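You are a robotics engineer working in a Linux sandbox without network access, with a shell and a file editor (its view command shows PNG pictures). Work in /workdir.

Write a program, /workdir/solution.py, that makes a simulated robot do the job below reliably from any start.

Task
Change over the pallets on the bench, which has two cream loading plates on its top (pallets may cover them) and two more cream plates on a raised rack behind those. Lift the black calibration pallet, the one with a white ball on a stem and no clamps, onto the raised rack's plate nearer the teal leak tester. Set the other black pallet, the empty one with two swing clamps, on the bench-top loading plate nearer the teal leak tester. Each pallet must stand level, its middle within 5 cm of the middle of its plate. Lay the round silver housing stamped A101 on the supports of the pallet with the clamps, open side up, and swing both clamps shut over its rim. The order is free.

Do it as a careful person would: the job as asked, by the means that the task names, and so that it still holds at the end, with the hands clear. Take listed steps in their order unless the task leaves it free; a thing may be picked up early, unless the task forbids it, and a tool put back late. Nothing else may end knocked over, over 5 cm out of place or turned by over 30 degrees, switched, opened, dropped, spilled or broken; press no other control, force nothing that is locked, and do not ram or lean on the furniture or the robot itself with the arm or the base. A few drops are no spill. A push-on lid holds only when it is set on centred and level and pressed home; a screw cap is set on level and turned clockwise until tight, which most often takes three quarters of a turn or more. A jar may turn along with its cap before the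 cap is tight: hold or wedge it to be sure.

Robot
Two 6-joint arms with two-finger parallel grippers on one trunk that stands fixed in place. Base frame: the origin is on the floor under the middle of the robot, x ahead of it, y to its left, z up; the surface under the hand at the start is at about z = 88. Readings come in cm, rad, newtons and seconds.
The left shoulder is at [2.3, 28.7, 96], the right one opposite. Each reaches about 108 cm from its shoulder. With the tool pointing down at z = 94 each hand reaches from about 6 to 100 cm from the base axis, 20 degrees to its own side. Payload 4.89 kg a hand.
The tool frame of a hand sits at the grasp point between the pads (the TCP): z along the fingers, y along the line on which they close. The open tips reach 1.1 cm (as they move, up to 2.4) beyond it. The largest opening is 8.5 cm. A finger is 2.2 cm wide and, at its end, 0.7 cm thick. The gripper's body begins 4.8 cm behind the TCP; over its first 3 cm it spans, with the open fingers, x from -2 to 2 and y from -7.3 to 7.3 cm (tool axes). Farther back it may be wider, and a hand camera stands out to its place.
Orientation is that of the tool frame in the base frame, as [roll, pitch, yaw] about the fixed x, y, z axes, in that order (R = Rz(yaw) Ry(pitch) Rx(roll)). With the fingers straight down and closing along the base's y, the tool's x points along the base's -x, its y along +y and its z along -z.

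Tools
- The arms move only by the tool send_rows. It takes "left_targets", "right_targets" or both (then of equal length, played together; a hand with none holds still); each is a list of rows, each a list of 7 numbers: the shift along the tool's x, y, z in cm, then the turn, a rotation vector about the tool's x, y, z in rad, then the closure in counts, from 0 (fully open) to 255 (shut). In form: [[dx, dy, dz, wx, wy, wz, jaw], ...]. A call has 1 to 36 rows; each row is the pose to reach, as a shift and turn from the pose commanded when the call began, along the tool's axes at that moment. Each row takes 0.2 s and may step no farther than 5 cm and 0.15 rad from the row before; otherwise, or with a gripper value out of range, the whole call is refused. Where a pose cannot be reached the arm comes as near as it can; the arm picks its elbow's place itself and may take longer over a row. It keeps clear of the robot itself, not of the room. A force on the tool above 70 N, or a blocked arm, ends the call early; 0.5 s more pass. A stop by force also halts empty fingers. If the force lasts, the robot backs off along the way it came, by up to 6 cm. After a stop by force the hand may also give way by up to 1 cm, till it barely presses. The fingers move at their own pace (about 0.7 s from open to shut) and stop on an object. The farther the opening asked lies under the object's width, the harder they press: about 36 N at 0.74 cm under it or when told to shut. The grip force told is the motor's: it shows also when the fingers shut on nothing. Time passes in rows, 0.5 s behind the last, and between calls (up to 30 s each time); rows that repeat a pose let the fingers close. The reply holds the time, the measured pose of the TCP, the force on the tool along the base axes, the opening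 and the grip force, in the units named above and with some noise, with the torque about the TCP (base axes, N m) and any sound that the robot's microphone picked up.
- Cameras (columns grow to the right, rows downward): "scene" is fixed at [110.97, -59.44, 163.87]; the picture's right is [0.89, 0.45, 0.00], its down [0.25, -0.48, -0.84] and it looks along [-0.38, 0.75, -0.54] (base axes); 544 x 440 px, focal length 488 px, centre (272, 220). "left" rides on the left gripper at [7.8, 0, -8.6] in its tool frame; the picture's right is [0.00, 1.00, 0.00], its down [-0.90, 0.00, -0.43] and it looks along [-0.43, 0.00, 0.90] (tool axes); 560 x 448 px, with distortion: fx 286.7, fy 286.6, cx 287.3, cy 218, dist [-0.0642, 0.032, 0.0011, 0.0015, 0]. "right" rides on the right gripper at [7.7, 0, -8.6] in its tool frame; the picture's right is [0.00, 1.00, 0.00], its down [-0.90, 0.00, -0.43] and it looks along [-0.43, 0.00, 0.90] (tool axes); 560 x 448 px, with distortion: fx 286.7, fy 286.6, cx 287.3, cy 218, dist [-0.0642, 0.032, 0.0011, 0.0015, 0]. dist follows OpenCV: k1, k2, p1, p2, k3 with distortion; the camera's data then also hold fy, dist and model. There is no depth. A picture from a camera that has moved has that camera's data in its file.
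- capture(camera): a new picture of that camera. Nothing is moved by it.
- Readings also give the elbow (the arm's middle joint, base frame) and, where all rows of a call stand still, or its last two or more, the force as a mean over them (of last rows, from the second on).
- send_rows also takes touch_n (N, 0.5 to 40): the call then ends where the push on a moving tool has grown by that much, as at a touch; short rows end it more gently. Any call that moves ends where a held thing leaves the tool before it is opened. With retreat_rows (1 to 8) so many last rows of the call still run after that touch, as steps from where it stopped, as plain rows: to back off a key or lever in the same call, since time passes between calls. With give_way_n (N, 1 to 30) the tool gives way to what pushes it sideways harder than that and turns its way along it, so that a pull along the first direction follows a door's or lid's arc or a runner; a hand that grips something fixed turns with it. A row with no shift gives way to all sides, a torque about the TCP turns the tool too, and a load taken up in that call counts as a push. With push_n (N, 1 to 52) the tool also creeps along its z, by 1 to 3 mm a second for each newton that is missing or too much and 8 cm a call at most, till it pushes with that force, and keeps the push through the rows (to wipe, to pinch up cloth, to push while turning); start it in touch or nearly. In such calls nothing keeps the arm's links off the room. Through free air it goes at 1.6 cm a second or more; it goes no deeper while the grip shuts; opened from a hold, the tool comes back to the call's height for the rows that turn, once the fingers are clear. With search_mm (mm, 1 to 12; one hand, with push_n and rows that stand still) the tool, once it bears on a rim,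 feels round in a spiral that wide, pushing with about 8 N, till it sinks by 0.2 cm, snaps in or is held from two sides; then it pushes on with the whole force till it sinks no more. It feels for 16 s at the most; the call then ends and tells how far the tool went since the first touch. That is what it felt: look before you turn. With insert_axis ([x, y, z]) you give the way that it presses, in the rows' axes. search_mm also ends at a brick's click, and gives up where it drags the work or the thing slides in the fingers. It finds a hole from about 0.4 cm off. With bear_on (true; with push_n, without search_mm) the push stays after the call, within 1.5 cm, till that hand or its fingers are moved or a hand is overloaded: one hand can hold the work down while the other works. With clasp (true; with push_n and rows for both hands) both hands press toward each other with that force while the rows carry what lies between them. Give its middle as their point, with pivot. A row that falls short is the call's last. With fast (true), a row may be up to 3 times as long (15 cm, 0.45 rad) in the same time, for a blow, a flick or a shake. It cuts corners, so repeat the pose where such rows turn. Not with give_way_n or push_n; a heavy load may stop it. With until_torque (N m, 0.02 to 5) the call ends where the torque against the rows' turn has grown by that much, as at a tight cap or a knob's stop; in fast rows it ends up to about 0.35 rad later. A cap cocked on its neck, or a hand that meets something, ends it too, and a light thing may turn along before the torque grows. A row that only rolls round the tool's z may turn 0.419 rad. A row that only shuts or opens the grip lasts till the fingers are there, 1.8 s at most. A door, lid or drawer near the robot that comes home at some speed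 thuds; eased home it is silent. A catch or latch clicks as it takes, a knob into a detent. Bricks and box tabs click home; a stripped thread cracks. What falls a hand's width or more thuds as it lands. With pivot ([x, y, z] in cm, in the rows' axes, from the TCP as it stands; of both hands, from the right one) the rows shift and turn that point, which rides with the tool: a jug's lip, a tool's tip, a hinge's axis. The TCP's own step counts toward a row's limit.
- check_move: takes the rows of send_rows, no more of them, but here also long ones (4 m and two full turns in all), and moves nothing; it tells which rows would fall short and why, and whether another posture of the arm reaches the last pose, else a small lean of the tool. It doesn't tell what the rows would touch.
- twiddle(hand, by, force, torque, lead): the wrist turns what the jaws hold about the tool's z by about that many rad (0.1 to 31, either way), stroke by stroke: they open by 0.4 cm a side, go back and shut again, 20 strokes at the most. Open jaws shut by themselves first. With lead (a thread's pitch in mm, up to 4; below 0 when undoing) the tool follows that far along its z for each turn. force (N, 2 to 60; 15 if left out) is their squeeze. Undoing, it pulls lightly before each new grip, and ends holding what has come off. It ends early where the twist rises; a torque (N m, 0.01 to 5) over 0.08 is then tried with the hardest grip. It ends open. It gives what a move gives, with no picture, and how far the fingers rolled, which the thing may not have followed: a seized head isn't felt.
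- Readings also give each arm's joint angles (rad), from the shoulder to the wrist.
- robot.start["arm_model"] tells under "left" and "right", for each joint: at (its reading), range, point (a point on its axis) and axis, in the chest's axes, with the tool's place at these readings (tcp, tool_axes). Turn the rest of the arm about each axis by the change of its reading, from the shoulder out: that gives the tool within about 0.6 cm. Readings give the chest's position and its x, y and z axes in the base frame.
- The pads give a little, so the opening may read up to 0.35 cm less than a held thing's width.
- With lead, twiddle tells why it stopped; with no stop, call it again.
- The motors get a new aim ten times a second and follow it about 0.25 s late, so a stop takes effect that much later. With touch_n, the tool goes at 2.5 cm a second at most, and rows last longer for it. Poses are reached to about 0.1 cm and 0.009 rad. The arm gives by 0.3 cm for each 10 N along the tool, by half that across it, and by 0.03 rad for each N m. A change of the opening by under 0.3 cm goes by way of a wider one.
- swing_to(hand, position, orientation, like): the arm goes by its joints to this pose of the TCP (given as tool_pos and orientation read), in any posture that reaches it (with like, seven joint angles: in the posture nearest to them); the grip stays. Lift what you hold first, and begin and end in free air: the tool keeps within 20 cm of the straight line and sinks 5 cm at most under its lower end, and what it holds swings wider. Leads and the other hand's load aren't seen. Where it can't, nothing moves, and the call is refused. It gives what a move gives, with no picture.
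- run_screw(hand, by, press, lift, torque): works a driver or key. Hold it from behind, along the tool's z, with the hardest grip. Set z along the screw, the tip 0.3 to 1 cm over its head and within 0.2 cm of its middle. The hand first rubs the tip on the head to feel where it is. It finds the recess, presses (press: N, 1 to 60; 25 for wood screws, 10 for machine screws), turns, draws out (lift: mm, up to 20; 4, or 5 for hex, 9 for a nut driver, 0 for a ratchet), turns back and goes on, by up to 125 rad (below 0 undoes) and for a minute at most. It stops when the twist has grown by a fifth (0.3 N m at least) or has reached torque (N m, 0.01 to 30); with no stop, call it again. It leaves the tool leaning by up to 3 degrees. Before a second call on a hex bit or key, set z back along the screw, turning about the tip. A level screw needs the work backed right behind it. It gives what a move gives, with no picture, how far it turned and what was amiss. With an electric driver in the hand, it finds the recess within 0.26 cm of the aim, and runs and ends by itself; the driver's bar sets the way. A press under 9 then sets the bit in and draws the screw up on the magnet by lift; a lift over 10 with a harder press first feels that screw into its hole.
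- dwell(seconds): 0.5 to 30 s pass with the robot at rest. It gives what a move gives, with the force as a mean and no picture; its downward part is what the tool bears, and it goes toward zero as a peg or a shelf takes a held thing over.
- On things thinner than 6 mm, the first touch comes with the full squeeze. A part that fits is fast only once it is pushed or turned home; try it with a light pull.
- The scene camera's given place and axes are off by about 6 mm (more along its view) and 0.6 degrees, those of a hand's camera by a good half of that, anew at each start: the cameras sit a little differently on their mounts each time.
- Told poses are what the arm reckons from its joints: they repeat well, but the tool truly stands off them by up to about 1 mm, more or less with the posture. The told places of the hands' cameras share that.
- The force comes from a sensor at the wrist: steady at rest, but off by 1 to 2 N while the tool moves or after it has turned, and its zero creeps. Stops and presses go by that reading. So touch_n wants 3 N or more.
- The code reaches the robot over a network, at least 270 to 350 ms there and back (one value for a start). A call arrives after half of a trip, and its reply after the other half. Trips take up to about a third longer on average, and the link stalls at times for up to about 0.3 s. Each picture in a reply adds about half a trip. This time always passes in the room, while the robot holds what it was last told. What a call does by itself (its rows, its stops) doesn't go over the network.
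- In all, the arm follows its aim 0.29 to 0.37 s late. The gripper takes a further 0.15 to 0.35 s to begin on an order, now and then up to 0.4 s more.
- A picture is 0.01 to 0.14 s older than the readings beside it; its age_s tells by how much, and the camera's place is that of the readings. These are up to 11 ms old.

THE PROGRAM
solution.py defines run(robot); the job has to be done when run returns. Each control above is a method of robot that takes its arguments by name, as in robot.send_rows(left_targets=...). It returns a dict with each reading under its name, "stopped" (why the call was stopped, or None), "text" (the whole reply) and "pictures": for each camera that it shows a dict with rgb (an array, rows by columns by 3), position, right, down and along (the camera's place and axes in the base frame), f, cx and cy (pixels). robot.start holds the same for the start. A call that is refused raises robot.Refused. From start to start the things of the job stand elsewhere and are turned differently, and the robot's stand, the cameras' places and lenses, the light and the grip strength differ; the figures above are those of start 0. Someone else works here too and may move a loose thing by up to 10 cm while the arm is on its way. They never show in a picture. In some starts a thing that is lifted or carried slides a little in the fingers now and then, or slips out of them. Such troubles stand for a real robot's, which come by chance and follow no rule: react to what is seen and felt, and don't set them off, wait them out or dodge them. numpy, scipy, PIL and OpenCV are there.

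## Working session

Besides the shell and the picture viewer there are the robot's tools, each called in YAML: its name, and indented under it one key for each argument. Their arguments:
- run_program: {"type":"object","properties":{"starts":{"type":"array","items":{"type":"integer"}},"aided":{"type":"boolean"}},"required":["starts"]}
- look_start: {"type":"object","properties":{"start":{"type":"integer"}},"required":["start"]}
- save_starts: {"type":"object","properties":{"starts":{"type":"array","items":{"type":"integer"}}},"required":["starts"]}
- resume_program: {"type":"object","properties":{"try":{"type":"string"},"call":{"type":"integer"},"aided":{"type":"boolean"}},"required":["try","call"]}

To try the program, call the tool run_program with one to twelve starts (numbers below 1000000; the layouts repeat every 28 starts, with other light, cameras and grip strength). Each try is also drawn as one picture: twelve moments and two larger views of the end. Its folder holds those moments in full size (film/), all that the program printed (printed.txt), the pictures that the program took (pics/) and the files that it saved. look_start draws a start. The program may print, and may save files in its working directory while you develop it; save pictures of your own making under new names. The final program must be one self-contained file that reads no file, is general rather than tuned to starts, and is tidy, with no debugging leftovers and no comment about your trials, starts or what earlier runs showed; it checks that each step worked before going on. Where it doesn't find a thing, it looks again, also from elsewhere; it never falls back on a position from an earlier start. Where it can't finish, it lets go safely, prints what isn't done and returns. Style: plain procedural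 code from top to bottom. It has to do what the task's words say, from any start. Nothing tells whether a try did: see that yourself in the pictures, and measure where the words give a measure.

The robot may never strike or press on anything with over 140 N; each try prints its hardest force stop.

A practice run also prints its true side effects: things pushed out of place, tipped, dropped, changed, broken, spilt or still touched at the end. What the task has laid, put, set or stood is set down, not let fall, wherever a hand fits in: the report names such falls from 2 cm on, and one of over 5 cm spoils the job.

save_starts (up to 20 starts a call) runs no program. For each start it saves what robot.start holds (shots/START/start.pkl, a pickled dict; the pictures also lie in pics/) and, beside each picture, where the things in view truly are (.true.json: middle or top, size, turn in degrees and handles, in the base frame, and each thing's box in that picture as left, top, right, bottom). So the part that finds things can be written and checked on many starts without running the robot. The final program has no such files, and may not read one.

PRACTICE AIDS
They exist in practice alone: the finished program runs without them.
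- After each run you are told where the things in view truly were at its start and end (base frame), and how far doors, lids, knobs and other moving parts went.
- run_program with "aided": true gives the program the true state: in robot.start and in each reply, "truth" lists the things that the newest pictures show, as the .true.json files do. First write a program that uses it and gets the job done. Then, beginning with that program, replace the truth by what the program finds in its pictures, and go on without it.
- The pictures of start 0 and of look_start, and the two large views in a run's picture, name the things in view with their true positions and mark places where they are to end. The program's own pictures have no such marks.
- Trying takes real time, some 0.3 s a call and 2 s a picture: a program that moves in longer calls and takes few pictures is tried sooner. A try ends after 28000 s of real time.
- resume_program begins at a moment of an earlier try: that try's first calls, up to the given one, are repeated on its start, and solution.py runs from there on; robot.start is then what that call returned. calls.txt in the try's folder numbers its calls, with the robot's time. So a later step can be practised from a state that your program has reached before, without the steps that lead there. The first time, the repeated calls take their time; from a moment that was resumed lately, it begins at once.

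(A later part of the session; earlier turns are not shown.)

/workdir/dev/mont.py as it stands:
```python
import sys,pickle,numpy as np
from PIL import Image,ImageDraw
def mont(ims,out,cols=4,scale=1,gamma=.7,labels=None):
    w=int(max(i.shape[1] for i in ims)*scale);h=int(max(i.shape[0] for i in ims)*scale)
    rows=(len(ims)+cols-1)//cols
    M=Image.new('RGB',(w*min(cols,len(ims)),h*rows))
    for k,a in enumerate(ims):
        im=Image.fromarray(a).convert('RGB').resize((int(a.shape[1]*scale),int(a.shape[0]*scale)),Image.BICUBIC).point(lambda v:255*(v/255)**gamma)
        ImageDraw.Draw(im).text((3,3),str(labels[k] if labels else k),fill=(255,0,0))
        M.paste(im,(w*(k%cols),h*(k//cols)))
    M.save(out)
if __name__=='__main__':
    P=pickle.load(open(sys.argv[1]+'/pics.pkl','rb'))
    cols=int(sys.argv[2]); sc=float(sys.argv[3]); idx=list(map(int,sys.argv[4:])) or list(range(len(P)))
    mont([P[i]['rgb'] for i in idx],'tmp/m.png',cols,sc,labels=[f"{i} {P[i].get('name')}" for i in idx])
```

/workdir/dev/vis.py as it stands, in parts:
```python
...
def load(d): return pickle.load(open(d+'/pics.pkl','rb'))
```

View /workdir/tmp/m.png

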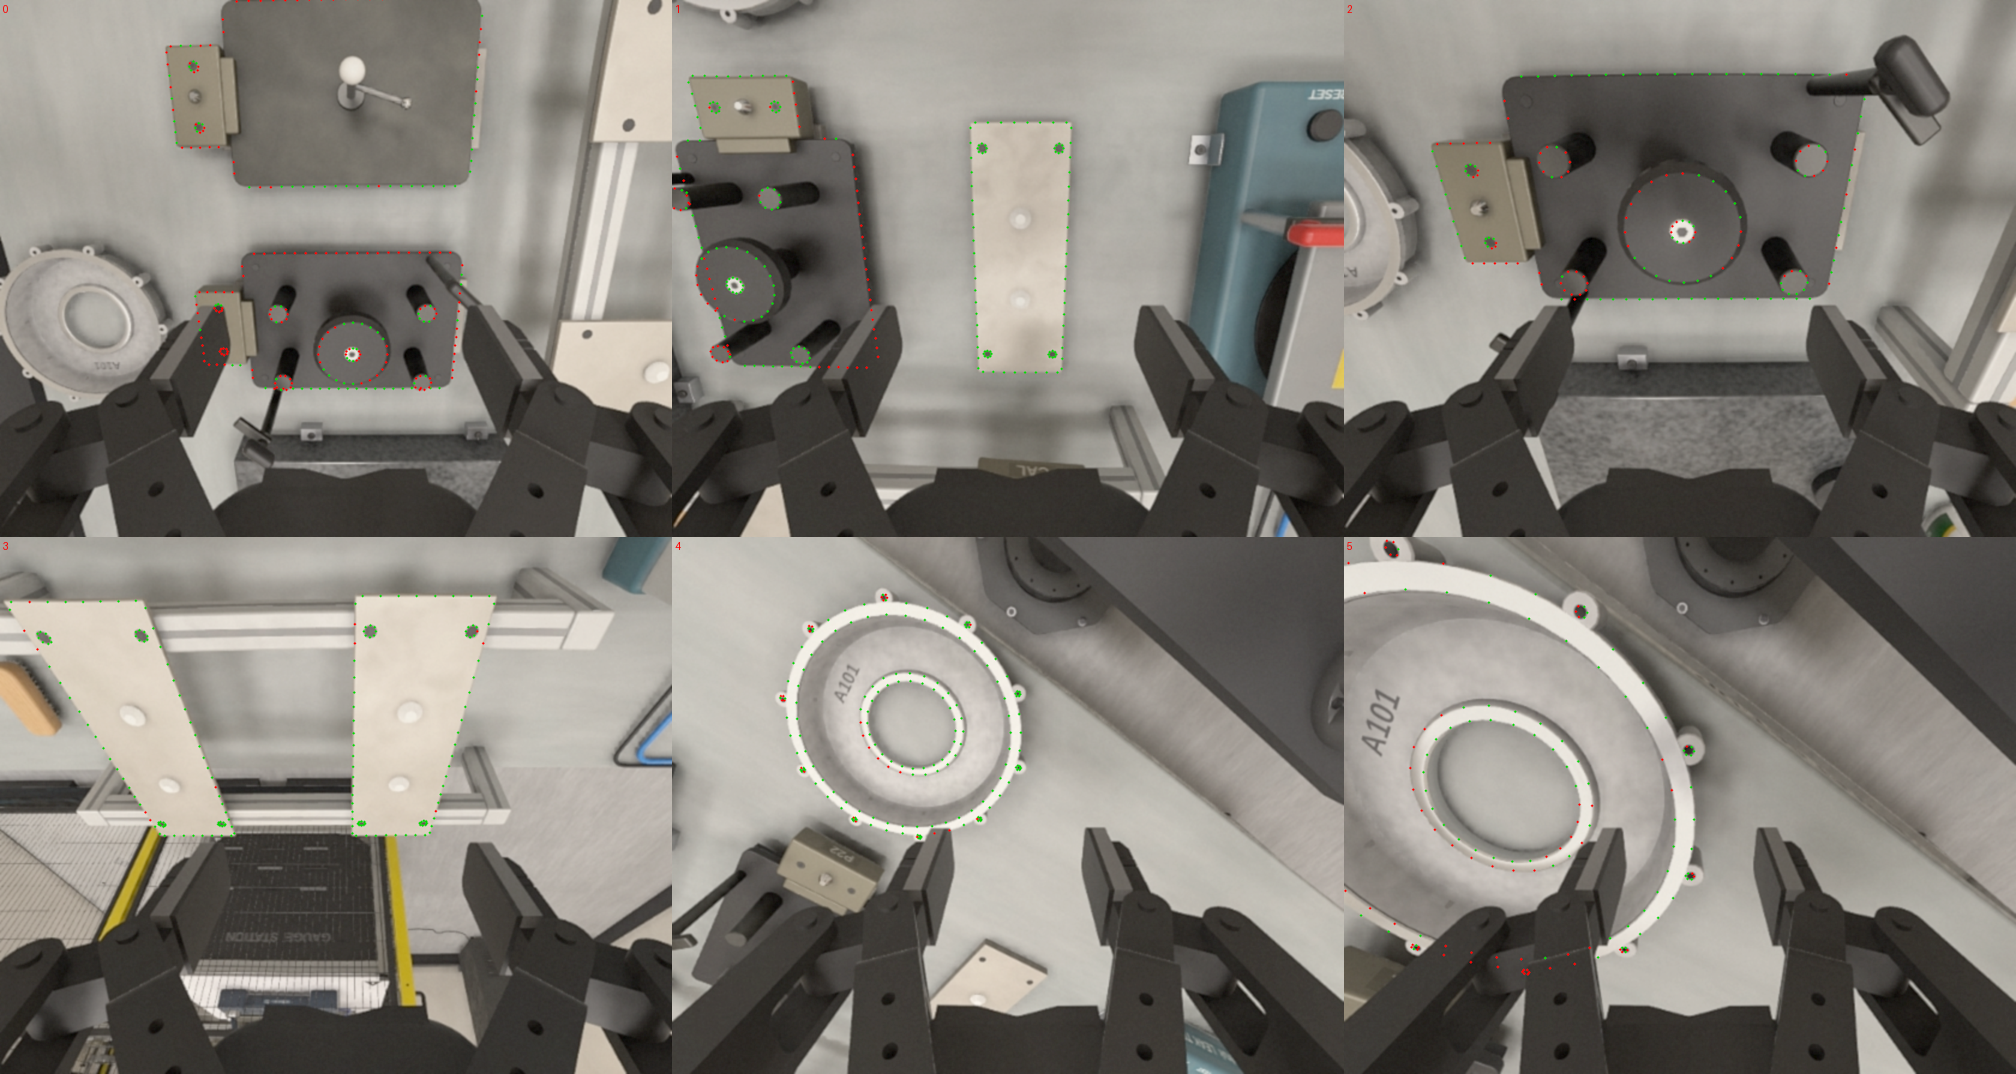

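```bash
cd /workdir; cat > dev/p1.py <<'E'
"""Pallet changeover: calibration pallet to the rack, clamp pallet to the loading plate,
housing onto the clamp pallet, both clamps shut.

The hand on the leak tester's side does the work. Things are found by fitting models of their
edges to that hand's pictures. Lengths are in cm, angles in degrees, poses are 4x4 matrices.
"""
from types import SimpleNamespace

import cv2
import numpy as np
from scipy.optimize import least_squares
from scipy.spatial.transform import Rotation

BENCH_Z = 88.0
PLATE_Z = BENCH_Z + 1.2
RACK_Z = BENCH_Z + 13.0


# ---------------------------------------------------------------- geometry

def frame(x=0.0, y=0.0, z=0.0, yaw=0.0, pitch=0.0, roll=0.0):
    pose = np.eye(4)
    pose[:3, :3] = Rotation.from_euler("ZYX", [yaw, pitch, roll], degrees=True).as_matrix()
    pose[:3, 3] = x, y, z
    return pose


def numbers(pose):
    """The arguments of frame() that give this pose."""
    return np.r_[pose[:3, 3], Rotation.from_matrix(pose[:3, :3]).as_euler("ZYX", degrees=True)]


def between(a, b):
    """Pose b in the axes of pose a."""
    return np.linalg.inv(a) @ b


def gap(a, b):
    """The distance and the angle between two poses."""
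    d = between(a, b)
    return np.linalg.norm(d[:3, 3]), np.degrees(Rotation.from_matrix(d[:3, :3]).magnitude())


def near(a, b, distance, angle):
    return bool(np.all(np.less(gap(a, b), (distance, angle))))


def tilt(pose):
    return np.degrees(np.arccos(np.clip(pose[2, 2], -1, 1)))


def placed(pose, points):
    return np.asarray(points, float) @ pose[:3, :3].T + pose[:3, 3]


def unit(vectors):
    return vectors / (np.linalg.norm(vectors, axis=-1, keepdims=True) + 1e-12)


def wrapped(angle, period=360.0):
    return (angle + period / 2) % period - period / 2


# ---------------------------------------------------------------- edge models of the things
# A thing's origin is the middle of its underside (of a plate: of its top). A pallet's x points
# away from its tan block. One row is one edge point: anchor (3), outward direction (3), distance
# from the anchor, shade of the inner side, from where it shows, whether it tells the thing apart.

DARK, BRIGHT = 1, -1
ALWAYS, FAR_SIDE, NEAR_SIDE, BALL = 0, 1, -1, 2
RADIUS, SHADE, SHOWS, MARK = 6, 7, 8, 9


def ring(x, y, z, radius, count, shade, shows=ALWAYS, mark=False):
    angles = (np.arange(count) + 0.5) * 2 * np.pi / count
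    return [[x, y, z, np.cos(a), np.sin(a), 0, radius, shade, shows, mark] for a in angles]


def sides(xs, half_width, z, shade, shows):
    return [[x, 0, z, 0, s, 0, half_width, shade, shows, False] for x in xs for s in (-1, 1)]


def end(x, ys, z, shade, shows):
    return [[x, y, z, np.sign(x), 0, 0, 0, shade, shows, False] for y in ys]


def rings(places, *args, **options):
    return [row for x, y in places for row in ring(x, y, *args, **options)]


def corners(x, y):
    return [(x, y), (x, -y), (-x, y), (-x, -y)]


LUGS = [(10.25 * np.cos(a), 10.25 * np.sin(a)) for a in np.radians(np.arange(0, 360, 36))]
RIM_Z = 3.4
DECK = (sides(np.linspace(-11, 11, 23), 8.8, 1.6, DARK, FAR_SIDE)
        + end(12.5, np.linspace(-7.3, 7.3, 21), 1.6, DARK, FAR_SIDE)
        + end(-12.5, [-7.3, -6.6, -5.9, 5.9, 6.6, 7.3], 1.6, DARK, FAR_SIDE)
        + sides(np.linspace(-17.2, -14.2, 4), 4.65, 2.9, DARK, FAR_SIDE)
        + end(-17.8, np.linspace(-4, 4, 9), 2.9, DARK, FAR_SIDE)
        + rings([(-15.2, 2.8), (-15.2, -2.8)], 3.05, 0.45, 6, DARK))
HUB = ring(0, 0, 8.35, 0.72, 16, BRIGHT, mark=True) + ring(0, 0, 8.3, 3.45, 24, BRIGHT, NEAR_SIDE)

BALL_PALLET = SimpleNamespace(name="calibration pallet", period=360, edges=np.array(
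    DECK + ring(0, 0, 11.2, 0.98, 12, BRIGHT, BALL, mark=True)
    + ring(0, 0, 1.6, 1.3, 24, DARK, NEAR_SIDE, mark=True)
    + ring(0, 0, 2.4, 1.3, 24, BRIGHT, NEAR_SIDE)))
CLAMP_PALLET = SimpleNamespace(name="clamp pallet", period=360, edges=np.array(
    DECK + HUB + rings(corners(7.4, 4.0), 7.45, 0.9, 10, BRIGHT, mark=True)))
LOADED_PALLET = SimpleNamespace(name="clamp pallet", period=360, edges=np.array(DECK + HUB))
PLATE = SimpleNamespace(name="cream plate", period=180, edges=np.array(
    sides(np.linspace(-13.5, 13.5, 20), 4.97, 0, BRIGHT, ALWAYS)
    + end(13.98, np.linspace(-4.5, 4.5, 9), 0, BRIGHT, ALWAYS)
    + end(-13.98, np.linspace(-4.5, 4.5, 9), 0, BRIGHT, ALWAYS)
    + rings(corners(11.5, 3.8), 0, 0.45, 8, DARK, mark=True)))
HOUSING = SimpleNamespace(name="housing", period=36, edges=np.array(
    ring(0, 0, RIM_Z, 9.96, 40, BRIGHT) + ring(0, 0, RIM_Z, 9.11, 50, DARK, mark=True)
    + ring(0, 0, 1.0, 4.06, 24, DARK) + ring(0, 0, 1.0, 4.71, 24, BRIGHT, mark=True)
    + rings(LUGS, RIM_Z, 0.2, 4, DARK)))


# ---------------------------------------------------------------- pictures

def make_view(picture, mount, tool=None, opening=0.0):
    """A picture with its camera's pose; mount corrects the pose that came with it."""
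    camera = np.eye(4)
    camera[:3] = np.array([picture[k] for k in ("right", "down", "along", "position")]).T
    rgb = np.asarray(picture["rgb"], np.float32)
    return SimpleNamespace(
        rgb=rgb, grey=cv2.GaussianBlur(rgb.mean(axis=2), (0, 0), 0.8), camera=camera @ mount,
        focal=np.array([picture["f"], picture.get("fy", picture["f"])]),
        centre=np.array([picture["cx"], picture["cy"]]) - 0.5,
        lens=picture.get("dist", np.zeros(5)), tool=tool, opening=opening)


def project(view, points):
    local = (points - view.camera[:3, 3]) @ view.camera[:3, :3]
    x, y = np.moveaxis(np.clip(local[..., :2] / np.maximum(local[..., 2:], 1e-3), -3, 3), -1, 0)
    k1, k2, p1, p2, k3 = view.lens
    r2 = np.minimum(x * x + y * y, 2.5)
    gain = 1 + r2 * (k1 + r2 * (k2 + r2 * k3))
    bent = np.stack([x * gain + 2 * p1 * x * y + p2 * (r2 + 2 * x * x),
                     y * gain + 2 * p2 * x * y + p1 * (r2 + 2 * y * y)], axis=-1)
    return view.centre + view.focal * bent


def sample(image, pixels):
    """The image's values at a 2-D array of pixel places."""
    return cv2.remap(image, pixels.astype(np.float32), None, cv2.INTER_CUBIC,
                     borderMode=cv2.BORDER_REPLICATE)


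def in_sight(view, points):
    """Which points lie within the picture and are not behind the camera's own gripper."""
    pixels = project(view, points)
    seen = np.all((pixels > 3) & (pixels < np.array(view.grey.shape[::-1]) - 4), axis=-1)
    if view.tool is None:
        return seen
    eye = between(view.tool, view.camera)[:3, 3]
    rays = placed(np.linalg.inv(view.tool), points) - eye + 1e-9
    jaw = view.opening / 2
    tip = 2.6 - 1.2 * (view.opening / 8.5) ** 2
    boxes = [((-1.3, jaw - 0.15, -2), (1.3, jaw + 1.7, tip)),
             ((-1.7, jaw, -7), (1.7, jaw + 3.2, tip - 3.6)),
             ((-2.0, 0, -12), (2.0, 7.3, -4.3))]
    for box in boxes:
        for side in (-1, 1):
            a, b = [(np.multiply(corner, (1, side, 1)) - eye) / rays for corner in box]
            enter, leave = np.minimum(a, b).max(axis=-1), np.maximum(a, b).min(axis=-1)
            seen &= ~((enter < leave) & (enter < 1) & (leave > 0))
    return seen


def match_edges(view, edges, pose, reach):
    """Looks across each edge that should show, up to reach pixels, for a step in brightness."""
    anchors, outward = edges[:, :3], edges[:, 3:6]
    to_eye = unit(between(pose, view.camera)[:3, 3] - anchors - edges[:, [RADIUS]] * outward)
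    axis = np.where(edges[:, [SHOWS]] == BALL, to_eye, [0, 0, 1])
    tangent = unit(np.cross(axis, outward))
    outward = np.cross(tangent, axis)
    points = anchors + edges[:, [RADIUS]] * outward
    facing = np.sum(outward * to_eye, axis=1)
    shown = (in_sight(view, placed(pose, points))
             & ~((edges[:, SHOWS] == FAR_SIDE) & (facing > 0.02))
             & ~((edges[:, SHOWS] == NEAR_SIDE) & (facing < 0.1)))
    pixels = project(view, placed(pose, points))
    along = unit(project(view, placed(pose, points + 0.01 * tangent)) - pixels)
    across = along[:, ::-1] * (-1, 1)

    offsets = np.arange(-reach - 1, reach + 1.25, 0.5)
    profile = sample(view.grey, pixels[:, None] + offsets[:, None] * across[:, None])
    slope = (profile[:, 2:] - profile[:, :-2]) * edges[:, [SHADE]]
    before, here, after = slope[:, :-2], slope[:, 1:-1], slope[:, 2:]
    contrast = here / (profile[:, 2:-2] + 60)
    peak = (here >= before) & (here > after) & (contrast > 0.015)
    merit = np.sqrt(contrast * peak) * np.exp(-0.5 * (offsets[2:-2] / reach) ** 2)
    best = np.arange(len(edges)), merit.argmax(axis=1)
    bend = np.maximum(2 * here[best] - before[best] - after[best], 1e-6)
    offset = offsets[2:-2][best[1]] + 0.25 * (after[best] - before[best]) / bend
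    found = shown & peak[best]
    return SimpleNamespace(
        shown=shown, agrees=found & (np.abs(offset) < 1.2), points=points[found],
        across=across[found], pixels=(pixels + offset[:, None] * across)[found])


def misses(view, match, pose):
    """By how many pixels the matched edge points miss the edges seen, at this pose."""
    return np.sum((project(view, placed(pose, match.points)) - match.pixels) * match.across, axis=1)


FREE = np.array([1, 1, 1, 5, 5, 5.0])
LEVEL = FREE * [1, 1, 1, 1, 0, 0]
FLAT = FREE * [1, 1, 0, 1, 0, 0]


def fit(view, thing, pose, slack, reaches=(8, 4, 2, 2)):
    """Draws the pose onto the edges seen; slack is how readily each of its six numbers gives."""
    for reach in reaches:
        match = match_edges(view, thing.edges, pose, reach)
        change = least_squares(
            lambda c: np.r_[misses(view, match, pose @ frame(*(c * slack))), c * reach / 6],
            np.zeros(6), loss="cauchy", f_scale=reach / 4, max_nfev=15).x
        pose = pose @ frame(*(change * slack))
    return pose


def support(view, thing, pose):
    """The share of the thing's edges, and of its telling ones, that the picture bears out."""
    match = match_edges(view, thing.edges, pose, 2)
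    marks = match.shown & (thing.edges[:, MARK] > 0)
    overall = match.agrees.sum() / max(match.shown.sum(), 40)
    telling = match.agrees[marks].sum() / max(marks.sum(), 8)
    return min(overall, telling + 0.1)


def lugs_matched(view, pose):
    """The housing's pose, turned about its axis so that the lugs lie on their dark holes."""
    turns = [pose @ frame(yaw=a) for a in np.arange(-18, 18, 0.5)]
    holes = np.array([placed(turned, [(x, y, RIM_Z) for x, y in LUGS]) for turned in turns])
    around = np.mean([sample(view.grey, project(view, holes + (x, y, 0)))
                      for x, y in corners(0.3, 0.3)], axis=0)
    depth = (around - sample(view.grey, project(view, holes))) * in_sight(view, holes)
    return turns[int(depth.sum(axis=1).argmax())]


def best_fit(view, thing, guesses, slack, reaches=(8, 4, 2, 2)):
    """The best fit that starts from one of the guesses, or None if the picture bears none out."""
    best, needed = None, 0.55
    for guess in guesses:
        pose = fit(view, thing, guess, slack, reaches)
        if thing is HOUSING:
            pose = fit(view, thing, lugs_matched(view, pose), slack, (2,))
        share = support(view, thing, pose)
        if share > needed:
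            best, needed = pose, share
        if share > 0.9:
            break
    return best


def scan(view, thing, height):
    """The poses of all such things in the picture that stand at about this height."""
    cell, size, margin = 0.5, 240, 40
    steps = (np.arange(size) - size / 2) * cell
    middle = view.camera[:3, 3] + view.camera[:3, 2] * (view.camera[2, 3] - height)
    xs, ys = np.meshgrid(middle[0] + steps, middle[1] + steps, indexing="ij")
    slopes = {}
    for level in np.unique(thing.edges[:, 2]):
        grid = np.dstack([xs, ys, np.full_like(xs, height + level)])
        flat = cv2.GaussianBlur(np.log(sample(view.grey, project(view, grid)) + 40), (0, 0), 0.7)
        slope = np.array(np.gradient(flat))
        slope *= in_sight(view, grid) / (np.hypot(*slope) + 0.03)
        slopes[level] = np.pad(slope, ((0, 0), (margin, margin), (margin, margin)))

    yaws = np.arange(-thing.period / 2, thing.period / 2, 4.5)
    scores = np.zeros((len(yaws), size, size), np.float32)
    points = thing.edges[:, :3] + thing.edges[:, [RADIUS]] * thing.edges[:, 3:6]
    for score, yaw in zip(scores, yaws):
        cells = np.rint(placed(frame(yaw=yaw), points)[:, :2] / cell).astype(int) + margin
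        rising = placed(frame(yaw=yaw), thing.edges[:, 3:6] * thing.edges[:, [SHADE]])
        for (i, j), (a, b, _), level in zip(cells, rising.tolist(), thing.edges[:, 2]):
            window = slopes[level][:, i:i + size, j:j + size]
            score += a * window[0] + b * window[1]

    poses = []
    for _ in range(6):
        k, i, j = np.unravel_index(scores.argmax(), scores.shape)
        alike = np.abs(wrapped(yaws - yaws[k], thing.period)) < 25
        scores[alike, max(i - 5, 0):i + 6, max(j - 5, 0):j + 6] = -np.inf
        guess = fit(view, thing, frame(xs[i, j], ys[i, j], height, yaws[k]), FLAT, (8,))
        pose = best_fit(view, thing, [guess], LEVEL if thing is PLATE else FREE)
        if pose is not None and all(gap(pose, other)[0] > 8 for other in poses):
            poses.append(pose)
    return poses


def teal_places(view):
    """The places on the bench at which this picture shows teal."""
    xs, ys = np.meshgrid(np.arange(30.0, 110), np.arange(-100.0, 100), indexing="ij")
    grid = np.dstack([xs, ys, np.full_like(xs, BENCH_Z + 5)])
    seen = in_sight(view, grid)
    if not seen.any():
        return grid[seen]
    colours = sample(cv2.blur(view.rgb, (3, 3)), project(view, grid)).clip(1, 255)
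    cast = np.median((colours / colours.mean(axis=2, keepdims=True))[seen], axis=0)
    hue, saturation, value = cv2.split(cv2.cvtColor(colours / cast, cv2.COLOR_RGB2HSV))
    teal = seen & (hue > 175) & (hue < 208) & (saturation > 0.25) & (value > 45)
    return grid[cv2.morphologyEx(teal.astype(np.uint8), cv2.MORPH_OPEN, np.ones((3, 3))) > 0]
E
cat > dev/t1.py <<'E'
import sys,pickle,json,time; sys.path.insert(0,'dev')
from p1 import *
np.set_printoptions(precision=1,suppress=True,linewidth=170)
def tool(s,h):
    T=np.eye(4); T[:3,:3]=Rotation.from_euler('xyz',s[h+'_orientation']).as_matrix(); T[:3,3]=s[h+'_tool_pos']; return T
for n in range(20):
    s=pickle.load(open(f'shots/{n}/start.pkl','rb'))
    V={c:make_view(p,np.eye(4),None if c=='scene' else tool(s,c),8.5) for c,p in s['pictures'].items()}
    T={t['name']:t for c in V for t in json.load(open(f'shots/{n}/pics/000_{c}.true.json'))['things']}
    o=np.array(T['left loading station']['top'])
    print(n,'mount',numbers(between(V['left'].tool,V['left'].camera)),V['left'].focal[0],'teal',[(len(p),(np.median(p,0)-o)[:2].round().tolist() if len(p) else 0) for p in map(teal_places,V.values())])
    t=time.time()
    for th,z,c,tr in [(BALL_PALLET,PLATE_Z,'left',o),(CLAMP_PALLET,PLATE_Z,'left',o-[0,25,0]),(HOUSING,BENCH_Z,'left',np.array(T['cast housing']['centre'])-[0,0,1.7]),(HOUSING,BENCH_Z,'right',np.array(T['cast housing']['centre'])-[0,0,1.7])]:
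        print('   ',th.name[:5],*[f"{numbers(p)[:3]-tr} {support(V[c],th,p):.2f}" for p in scan(V[c],th,z)],end='')
    print('  %.1fs'%(time.time()-t))
E
python3 dev/t1.py
```

```text
0 mount [  7.8   0.   -8.6  90.    0.1 -25.4] 286.7 teal [(406, [2.0, 20.0]), (0, 0), (204, [-12.0, 36.0])]
    calib [-0.4  0.5 -0.3] 0.85    clamp [-1.2  1.5  0.4] 0.56    housi [-0.4  0.4 -0.5] 1.00    housi [-0.4  0.1  0.2] 0.95  3.0s
1 mount [  7.6  -0.   -8.7  90.   -0.  -25.5] 286.7 teal [(536, [-2.0, 22.0]), (9, [0.0, 16.0]), (224, [-10.0, 30.0])]
    calib [ 0.2 -0.  -0.1] 0.95 [-11.   32.9   0. ] 0.72    clamp    housi [-0.   0.3 -0.5] 0.99    housi [-0.2  0.  -0. ] 1.00  3.1s
2 mount [  7.7   0.   -8.6  90.   -0.  -25.6] 286.7 teal [(0, 0), (0, 0), (206, [-10.0, 26.0])]
    calib [ 0.4 -0.2  0.2] 0.76 [-11.5  32.7   0.5] 0.69    clamp [0.7 0.9 0. ] 0.59    housi [ 0.6 -0.4  0.4] 0.96    housi [-0.   0.2  0.3] 1.00  3.0s
3 mount [  7.7  -0.   -8.6  90.    0.  -25.5] 286.7 teal [(58, [20.0, 26.0]), (67, [2.0, 18.0]), (207, [-10.0, 28.0])]
    calib [-0.3 -0.2 -0.1] 0.98 [-11.8  32.7  -0.1] 0.62    clamp [-0.4 -0.1 -0.1] 0.84    housi [-0.3 -0.1 -0.1] 0.98    housi [-0.4  0.   0.1] 1.00  3.3s
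4 mount [  7.7   0.   -8.6  90.   -0.1 -25.5] 286.7 teal [(20, [-14.0, 22.0]), (0, 0), (208, [-10.0, 28.0])]
    calib [ 0.2 -0.2 -0.2] 0.83    clamp    housi [ 0.1 -0.2  0.1] 0.99    housi [0.  0.3 0.4] 0.99  3.2s
5 mount [  7.7   0.   -8.7  90.1  -0.1 -25.5] 286.7 teal [(374, [4.0, 22.0]), (54, [2.0, 18.0]), (177, [-10.0, 32.0])]
    calib [ 0.  -0.1 -0.2] 0.82 [-9.8 39.9 -0.6] 0.72    clamp    housi [-0.2  0.1 -0.8] 0.99    housi [0.2 0.  0.1] 1.00  3.3s
6 mount [  7.7   0.   -8.6  90.   -0.  -25.4] 286.7 teal [(287, [-0.0, 20.0]), (67, [2.0, 18.0]), (212, [-10.0, 32.0])]
    calib [-0.1  0.1  0.7] 0.81    clamp [ 0.5  0.8 -0.2] 0.57    housi [-0.1  0.1  0.6] 0.99    housi [-0.4 -0.1  0.2] 0.97  3.3s
7 mount [  7.7  -0.   -8.6  89.9  -0.  -25.5] 286.7 teal [(298, [-2.0, 22.0]), (0, 0), (251, [-10.0, 30.0])]
    calib [-0.4  0.4 -0.1] 0.96 [-10.5  43.8  -0.4] 0.63 [-12.7  32.1   1.3] 0.64    clamp    housi [-0.3  0.5 -0.2] 0.97    housi [-0.1 -0.2 -0.3] 0.99  3.4s
8 mount [  7.8  -0.   -8.6  90.    0.  -25.5] 286.7 teal [(12, [-15.0, 22.0]), (35, [2.0, 16.0]), (177, [-10.0, 30.0])]
    calib [-0.6 -0.  -0.1] 0.95 [-12.9  32.1   1.1] 0.63 [ -5.2 -20.8   5.1] 0.70    clamp    housi [-0.6  0.1 -0.3] 0.93    housi [ 0.3  0.  -0.6] 0.98  3.4s
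9 mount [  7.7   0.   -8.6  89.9  -0.  -25.6] 286.7 teal [(0, 0), (0, 0), (211, [-10.0, 32.0])]
    calib [ 0.2 -0.1 -0.3] 0.80 [-10.8  33.1  -0.5] 0.61    clamp [ 0.  -0.1 -0.4] 0.85    housi [-0.1  0.  -0.3] 0.99    housi [0.1 0.3 0. ] 0.94  3.3s
10 mount [  7.7  -0.   -8.6  90.2   0.  -25.5] 286.7 teal [(438, [-0.0, 20.0]), (0, 0), (196, [-10.0, 26.0])]
    calib [0.3 0.5 0. ] 0.71    clamp [ 0.3  0.3 -0.2] 0.63    housi [-0.1  0.5 -0.3] 1.00    housi [ 0.6 -0.1 -0.8] 0.97  3.2s
11 mount [  7.7   0.1  -8.6  90.   -0.  -25.6] 286.7 teal [(474, [-4.0, 22.0]), (37, [2.0, 16.0]), (231, [-10.0, 30.0])]
    calib [ 0.  -0.1  1.2] 0.77    clamp [ 0.7 -0.   0.1] 0.61    housi [0.3 0.2 0.4] 0.95    housi [ 0.7  0.1 -0.8] 0.96  3.4s
12 mount [  7.7  -0.   -8.6  90.    0.  -25.6] 286.7 teal [(40, [-14.0, 29.0]), (0, 0), (250, [-10.0, 36.0])]
    calib [ 0.4 -0.2  0.6] 0.76    clamp    housi [ 0.3 -0.2  0.5] 0.99    housi [ 0.3 -0.2 -0.2] 0.97  3.3s
13 mount [  7.6  -0.   -8.6  90.    0.1 -25.3] 286.7 teal [(371, [-2.0, 22.0]), (0, 0), (192, [-10.0, 28.0])]
    calib [0.2 0.6 0.1] 0.78 [-11.7  33.2   0.9] 0.82    clamp    housi    housi [-0.1 -0.6  0. ] 1.00  3.3s
14 mount [  7.7   0.   -8.7  90.1  -0.  -25.6] 286.7 teal [(52, [-14.0, 28.0]), (30, [2.0, 16.0]), (190, [-10.0, 28.0])]
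    calib [ 0.3 -0.1  0.3] 0.86    clamp    housi [ 0.1  0.1 -0.1] 1.00    housi [ 0.3  0.2 -0.5] 0.97  3.5s
15 mount [  7.6  -0.   -8.6  90.   -0.  -25.5] 286.7 teal [(206, [18.0, 30.0]), (0, 0), (215, [-10.0, 36.0])]
    calib [ 0.1 -0.4  0.1] 0.79 [-9.6 39.6  0.3] 0.55    clamp    housi [-0.2 -0.2 -0. ] 1.00    housi [ 0.3 -0.2 -0.2] 0.98  3.1s
16 mount [  7.7  -0.   -8.7  90.    0.2 -25.5] 286.7 teal [(34, [-14.0, 24.0]), (0, 0), (249, [-10.0, 28.0])]
    calib [0.1 0.3 0.2] 0.95 [-12.2  32.1   1.4] 0.62    clamp    housi [ 0.2  0.4 -0.2] 0.95    housi [-0.2  0.1  0.1] 0.95  3.1s
17 mount [  7.7  -0.   -8.6  90.1  -0.  -25.4] 286.7 teal [(353, [0.0, 20.0]), (0, 0), (222, [-10.0, 32.0])]
    calib [-0.1 -0.3  0. ] 0.76    clamp    housi [-0.1 -0.4 -0.1] 0.99    housi [-0.4  0.6  0.7] 0.98  3.1s
18 mount [  7.6   0.   -8.6  90.   -0.1 -25.4] 286.7 teal [(24, [-13.0, 24.0]), (51, [0.0, 16.0]), (228, [-10.0, 33.0])]
    calib [ 0.1 -0.3 -0.2] 0.89 [-9.2 42.2 -1.3] 0.58    clamp    housi [ 0.  -0.3 -0.1] 0.99    housi [-0.3  0.1 -0.2] 0.95  3.1s
19 mount [  7.6   0.   -8.7  89.9  -0.  -25.4] 286.7 teal [(28, [-12.0, 22.0]), (0, 0), (202, [-8.0, 34.0])]
    calib [0.1 0.3 0.3] 0.79    clamp    housi [0.2 0.2 0.2] 0.99    housi [-0.1 -0.3  0.6] 0.99  3.2s
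```

```bash
cd /workdir; python3 - <<'E'
s=open('dev/p1.py').read()
s=s.replace("""    match = match_edges(view, thing.edges, pose, 2)
    marks""","""    match = match_edges(view, thing.edges, pose, 4)
    marks""")
open('dev/p1.py','w').write(s)
E
cat > dev/t2.py <<'E'
import sys,pickle,json,time; sys.path.insert(0,'dev')
from p1 import *
from mont import mont
np.set_printoptions(precision=2,suppress=True,linewidth=170)
def draw(v,th,pose,im=None):
    if im is None: im=cv2.resize(v.rgb.astype(np.uint8),None,fx=2,fy=2)
    m=match_edges(v,th.edges,pose,4); E=th.edges
    uv=project(v,placed(pose,E[:,:3]+E[:,[6]]*E[:,3:6]))
    for a,s,k in zip(uv,m.shown,m.agrees):
        cv2.circle(im,tuple(np.round(a*2+.5).astype(int).tolist()),3 if s else 2,(0,220,0) if k else (255,0,0) if s else (0,0,255),-1)
    return im
if __name__=='__main__':
  P=pickle.load(open('runs/005_start0/pics.pkl','rb'))
  mount=frame(.025,.585,-.21,.145,-.34,.03); nom=frame(7.8,0,-8.6,90,0.1,-25.4)
  def V(i,w):
    v=make_view(P[i],np.eye(4)); return make_view(P[i],mount,v.camera@np.linalg.inv(nom),w)
  ims=[]
  for th,p0,i0,L,c in [(BALL_PALLET,frame(70.5,27.5,89.2),7,(7,8,10,12,14,16),[-2.63,0,6.1]),(HOUSING,frame(37.3,2.2,88),39,(39,41,43),[0,0,1.7])]:
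    g=between(V(i0,1).tool,p0)
    for i in L:
        v=V(i,.95); t=time.time()
        p=best_fit(v,th,[v.tool@frame(z=z,pitch=a)@g for z in (0,.8) for a in (0,-5,5,-10,10)],FREE,(16,8,4,2,2))
        if p is None: print(i,None); ims.append(draw(v,th,v.tool@g)); continue
        print(i,numbers(p),placed(p,c),round(tilt(p),1),round(support(v,th,p),2),round(time.time()-t,2),[(t['centre'],t['yaw'],t['tilt']) for t in P[i]['truth'] if th.name in t['name']])
        ims.append(draw(v,th,p)); g=between(v.tool,p)
  mont(ims,'tmp/m.png',3,.55)
E
python3 dev/t2.py
```

```text
7 [70.55 27.48 89.32 -0.02  0.16  0.16] [67.94 27.47 95.43] 0.2 0.96 0.04 [([67.8, 27.5, 95.3], -90.0, 0)]
8 [70.85 26.95 90.44 -3.22 -4.62 -1.18] [67.74 27.25 96.3 ] 4.8 0.98 0.03 [([67.7, 27.2, 96.2], -93.0, 5)]
10 [ 71.24  26.97 103.67  -4.72  -4.66  -1.13] [ 68.14  27.35 109.53] 4.8 0.77 0.4 [([68.1, 27.3, 109.4], -95.0, 5)]
12 [103.52  26.91 103.54  -4.72  -4.71  -1.14] [100.42  27.29 109.4 ] 4.9 0.81 0.3 [([100.4, 27.2, 109.3], -95.0, 5)]
14 [103.45  26.85 102.38  -4.76  -4.66  -0.98] [100.36  27.21 108.25] 4.8 0.81 0.29 [([100.3, 27.2, 108.1], -95.0, 5)]
16 [102.97  27.01 101.74  -4.96  -2.48  -0.25] [100.09  27.28 107.72] 2.5 0.84 0.3 [([100.0, 27.3, 107.6], -95.0, 3)]
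39 [37.21  2.24 87.92  0.41  0.54  0.3 ] [37.23  2.23 89.62] 0.7 0.84 0.52 [([37.3, 2.2, 89.7], -180.0, 0)]
41 [36.82  2.64 89.37  0.31  5.92  7.23] [37.    2.43 91.05] 9.4 0.83 0.53 [([37.0, 2.4, 91.1], -180.0, 9)]
43 [ 36.85   2.73 104.38   0.32   6.05   7.92] [ 37.03   2.5  106.05] 10.0 0.85 0.52 [([37.1, 2.4, 106.1], -180.0, 9)]
```

View /workdir/tmp/m.png

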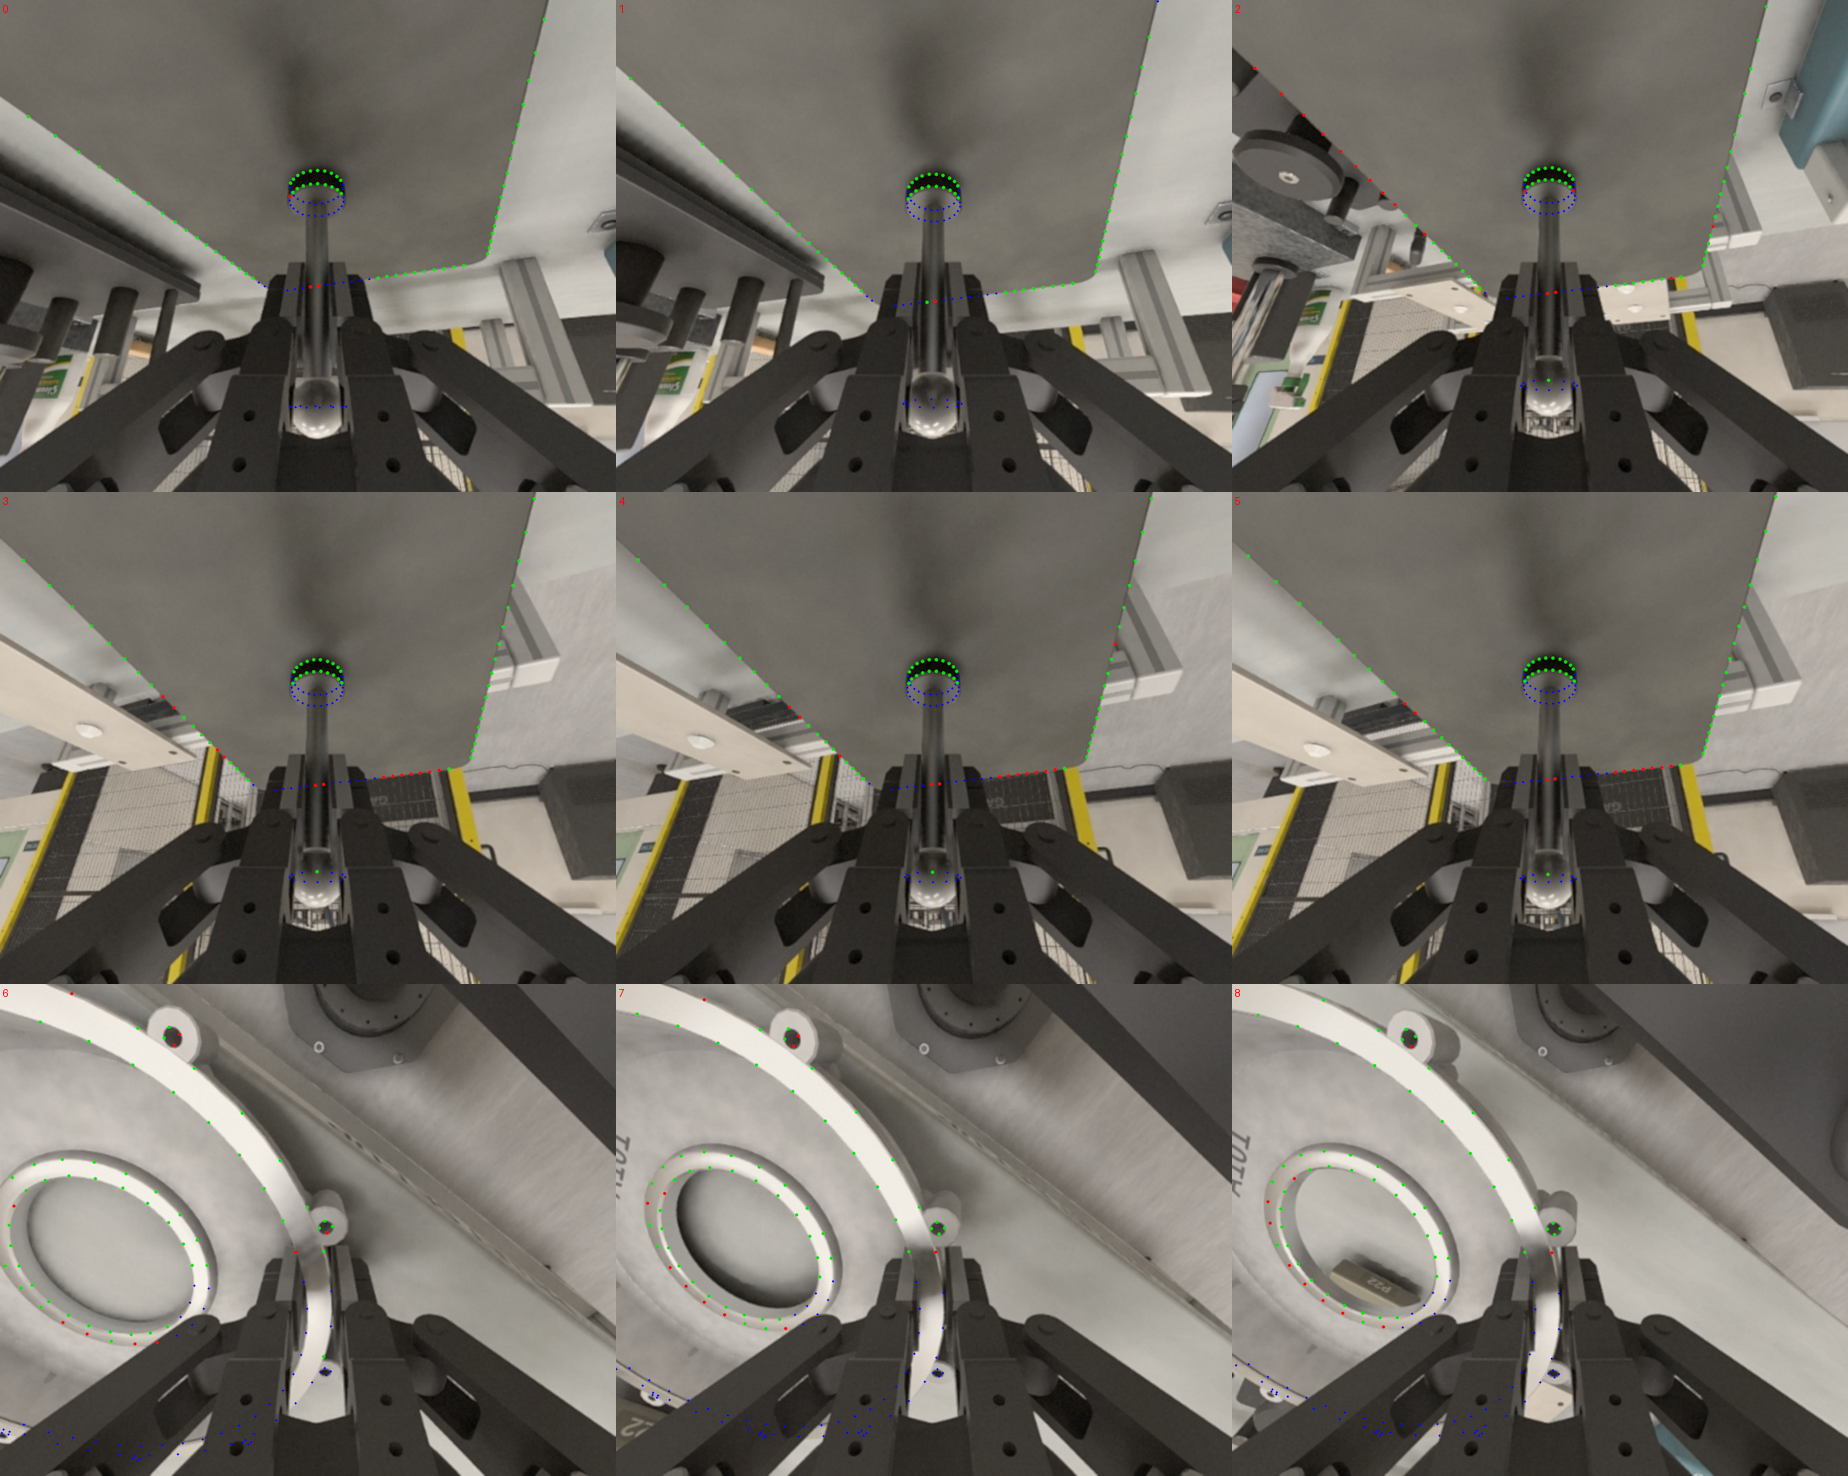

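```bash
cd /workdir; cat > dev/p2.py <<'E'


# ---------------------------------------------------------------- moving

DOWN = frame(pitch=180)
WIDE = 8.5
TRAVEL_Z = BENCH_Z + 21


class Trouble(Exception):
    """A step cannot be finished."""


def hand_at(x, y, z, yaw=0.0, lean=0.0, side=0.0):
    """A tool pose with the fingers down, leaning ahead and to the left by these angles."""
    return frame(x, y, z, yaw, -lean, side) @ DOWN


def raised(pose, by):
    return frame(z=by) @ pose


def backed(tool, by):
    return tool @ frame(z=-by)


def read(arm, name):
    return arm.reading[f"{arm.hand}_{name}"]


def tool_pose(arm):
    return frame(*read(arm, "tool_pos"), *np.degrees(read(arm, "orientation"))[::-1])


def heading(arm, pose):
    """The direction from the arm's base to a pose."""
    x, y = pose[:2, 3] - arm.robot.start["arm_model"][arm.hand]["point"][0][:2]
    return np.degrees(np.arctan2(y, x))


def rows_for(arm, poses):
    steps = [between(tool_pose(arm), pose) for pose in poses]
    closure = 255 * (1 - arm.opening / WIDE)
    rows = [np.r_[s[:3, 3], Rotation.from_matrix(s[:3, :3]).as_rotvec(), closure] for s in steps]
    return {f"{arm.hand}_targets": np.array(rows).tolist()}


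def send(arm, poses, **options):
    """Takes the tool through these poses; tells whether it went without being stopped."""
    for first in range(0, len(poses), 36):
        arm.reading = arm.robot.send_rows(**rows_for(arm, poses[first:first + 36]), **options)
        if arm.reading["stopped"]:
            return False
    return True


def move(arm, target, pace=4.0, **options):
    """A straight, eased move of at most pace cm a row; the wrist never turns round the back."""
    start = tool_pose(arm)
    a, b = numbers(start @ DOWN), numbers(target @ DOWN)
    length = max(np.linalg.norm(b[:3] - a[:3]), np.abs(b[3:] - a[3:]).sum() / 1.6)
    shares = (1 - np.cos(np.linspace(0, np.pi, int(length * np.pi / 2 / pace) + 3)[1:])) / 2
    return send(arm, [frame(*(a + (b - a) * s)) @ DOWN for s in shares] + [target], **options)


def set_jaws(arm, opening):
    arm.opening = opening
    send(arm, [tool_pose(arm)] * 3)


def travel(arm, target):
    """Takes the empty hand to the target, over the top of the things on the bench."""
    start = tool_pose(arm)
    stops = [raised(p, TRAVEL_Z - p[2, 3]) for p in (start, target) if p[2, 3] < TRAVEL_Z - 1]
    for stop in (stops if gap(start, target)[0] > 3 else []) + [target]:
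        if not move(arm, stop):
            raise Trouble(f"the arm was stopped on its way ({arm.reading['stopped']})")


# ---------------------------------------------------------------- looking

def look(arm):
    picture = arm.robot.capture(camera=arm.hand)["pictures"][arm.hand]
    return make_view(picture, arm.mount, tool_pose(arm), read(arm, "grip_width"))


def look_at(arm, pose, distance, yaw=0.0, lean=0.0, roll=0.0):
    arm.opening = WIDE
    travel(arm, backed(hand_at(*pose[:3, 3], yaw, lean), distance) @ frame(yaw=roll))
    return look(arm)


def follow(arm, thing, pose):
    """Measures again a thing that should be about at this pose; None if it is not there."""
    return best_fit(look(arm), thing, [pose], FREE, (12, 6, 3, 2, 2))


def calibrate(arm, plate):
    """Finds how the camera sits on the hand from several views of a plate; gives the plate's pose."""
    sights = []
    for distance, lean, roll in ((24, 30, -80), (24, 30, 0), (24, 30, 80), (14, 30, 0)):
        view = look_at(arm, plate @ frame(x=-4), distance, -15, lean, roll)
        pose = best_fit(view, PLATE, [plate], FREE, (16, 8, 4, 2, 2))
        if pose is not None:
            sights.append((view, match_edges(view, PLATE.edges, pose, 2)))
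    if len(sights) < 3:
        raise Trouble("the rack's plate cannot be seen well enough")

    def errors(c):
        pose, shift = plate @ frame(c[6], c[7], 0, c[8]), np.linalg.inv(frame(*c[:6]))
        return np.concatenate([misses(view, match, view.camera @ shift @ between(view.camera, pose))
                               for view, match in sights] + [c[:6]])

    c = least_squares(errors, np.zeros(9), loss="soft_l1", f_scale=0.5).x
    arm.mount = arm.mount @ frame(*c[:6])
    return plate @ frame(c[6], c[7], 0, c[8])
E
cat > dev/harness.py <<'E'


# ======== development harness
import pickle
np.set_printoptions(precision=2,suppress=True,linewidth=200)
LOG=[]; TRUE={}; VERBOSE=True
_send,_look,_best=send,look,best_fit
def status(arm): return f"t{arm.reading['clock']} {numbers(tool_pose(arm)@DOWN)} F{read(arm,'ft_force')} T{read(arm,'torque')} w{read(arm,'grip_width')} g{read(arm,'grip_force')} {(arm.reading['stopped'] or '')[:75]}"
def send(arm,poses,**o):
    r=_send(arm,poses,**o)
    extra=[l for l in arm.reading['text'].split('\n') if not l.startswith(('left','right','clock','chest','stopped'))]
    if VERBOSE or not r or extra: print('  ',status(arm),*extra)
    return r
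def look(arm):
    r=arm.robot.capture(camera=arm.hand); picture=r['pictures'][arm.hand]
    TRUE.clear(); TRUE.update({t['name']:t for t in r.get('truth') or []})
    LOG.append(dict(picture,mount=arm.mount,tool=tool_pose(arm),opening=read(arm,'grip_width'),truth=r.get('truth'),fits=[],name=arm.reading['clock']))
    return make_view(picture,arm.mount,tool_pose(arm),read(arm,'grip_width'))
KEY={'calibration pallet':('calibration pallet',[-2.63,0,6.1]),'clamp pallet':('fixture pallet',[-2.63,0,5.47]),'housing':('cast housing',[0,0,1.7])}
INSCAN=[0]
def report(tag,view,thing,p):
    if p is None: print(f'   pic{len(LOG)-1} {tag} {thing.name} NONE'); return
    if LOG: LOG[-1]['fits'].append((thing.edges,p))
    e=''
    if thing.name in KEY and KEY[thing.name][0] in TRUE:
        t=TRUE[KEY[thing.name][0]]; e=f"err {placed(p,KEY[thing.name][1])-t['centre']} true {t['centre']} {t['yaw']} {t['tilt']}"
    print(f'   pic{len(LOG)-1} {tag} {thing.name[:5]} {numbers(p)} s{support(view,thing,p):.2f}',e)
def best_fit(view,thing,*a,**k):
    p=_best(view,thing,*a,**k)
    if not INSCAN[0] and VERBOSE: report('fit',view,thing,p)
    return p
_scan=scan
def scan(view,thing,h):
    INSCAN[0]=1; r=_scan(view,thing,h); INSCAN[0]=0
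    for p in r or [None]: report('scan',view,thing,p)
    return r
_run=run
def run(robot):
    try: _run(robot)
    finally: pickle.dump(LOG,open('pics.pkl','wb'))
E
cat > dev/e4.py <<'E'
def lower(arm,thing,pose,goal,touch):
    for i in range(3):
        g=between(pose,tool_pose(arm)); move(arm,raised(goal,1.5)@g,1); pose=follow(arm,thing,raised(goal,1.5))
        if near(pose,raised(goal,1.5),.1,.5): break
    move(arm,raised(tool_pose(arm),-2),.3,touch_n=touch); follow(arm,thing,goal)
def run(robot):
    r=SimpleNamespace(robot=robot,hand='right',reading=robot.start,opening=WIDE,mount=np.eye(4))
    move(r,hand_at(25,-65,130))
    arm=SimpleNamespace(robot=robot,hand='left',reading=r.reading,opening=WIDE,mount=np.eye(4))
    v=look_at(arm,frame(95,15,RACK_Z),25,0,25)
    plate=max(scan(v,PLATE,RACK_Z),key=lambda p:p[1,3]); plate[2,3]=RACK_Z
    plate=calibrate(arm,plate); print('mount',numbers(arm.mount),'plate',numbers(plate))
    for thing,pose,grip,op,goal,up in [(BALL_PALLET,frame(70.5,27.5,89.2),backed(hand_at(0,0,8.4,-20,35),.4),4,plate,14.5),
          (CLAMP_PALLET,frame(70.5,2.5,89.2),hand_at(0,0,6.7,-90),8.5,frame(70.5,27.5,89.2),3),
          (HOUSING,frame(37.5,2,88,36),hand_at(0,9.4,3.0,0,0,-9),4,frame(70.5,27.5,96.7,60),17)]:
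        arm.opening=op
        travel(arm,backed(pose@grip,12)); pose=follow(arm,thing,pose)
        for b in (4,0):
            move(arm,backed(pose@grip,b),touch_n=6); pose=follow(arm,thing,pose)
        print('grip error',numbers(between(pose@grip,tool_pose(arm))))
        set_jaws(arm,0); pose=follow(arm,thing,pose); p0=pose
        for w,pace in ((raised(p0,3),.6),(raised(p0,up),2),(raised(goal,p0[2,3]+up-goal[2,3]),2)):
            g=between(pose,tool_pose(arm)); move(arm,w@g,pace)
            v=look(arm); pose=best_fit(v,thing,[v.tool@frame(z=z,pitch=a)@np.linalg.inv(g) for z in (0,.8) for a in (0,-5,5,-10,10)],FREE,(16,8,4,2,2))
            print('in hand',numbers(between(pose,tool_pose(arm))@DOWN))
        lower(arm,thing,pose,goal,6 if thing is HOUSING else 18)
        set_jaws(arm,op); follow(arm,thing,goal)
        move(arm,backed(tool_pose(arm),13)); follow(arm,thing,goal)
    look_at(arm,goal,18)
    for s in (1,-1):
        T=hand_at(70.5+8.9*s,27.5+8*s,103.4,-43 if s>0 else -43)
        arm.opening=4
        travel(arm,raised(T,5)); look(arm); move(arm,T,touch_n=6); look(arm); set_jaws(arm,0)
        T=tool_pose(arm)
        send(arm,[T@frame(yaw=a) for a in np.linspace(0,100,26)],until_torque=.5); look(arm); print({k:t.get('now') for k,t in TRUE.items() if 'clamp' in k})
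        set_jaws(arm,4); move(arm,raised(tool_pose(arm),6)); look(arm)
    look_at(arm,goal,18)
E
cat dev/p1.py dev/p2.py dev/e4.py dev/harness.py > solution.py
```

```text
(no output)
```

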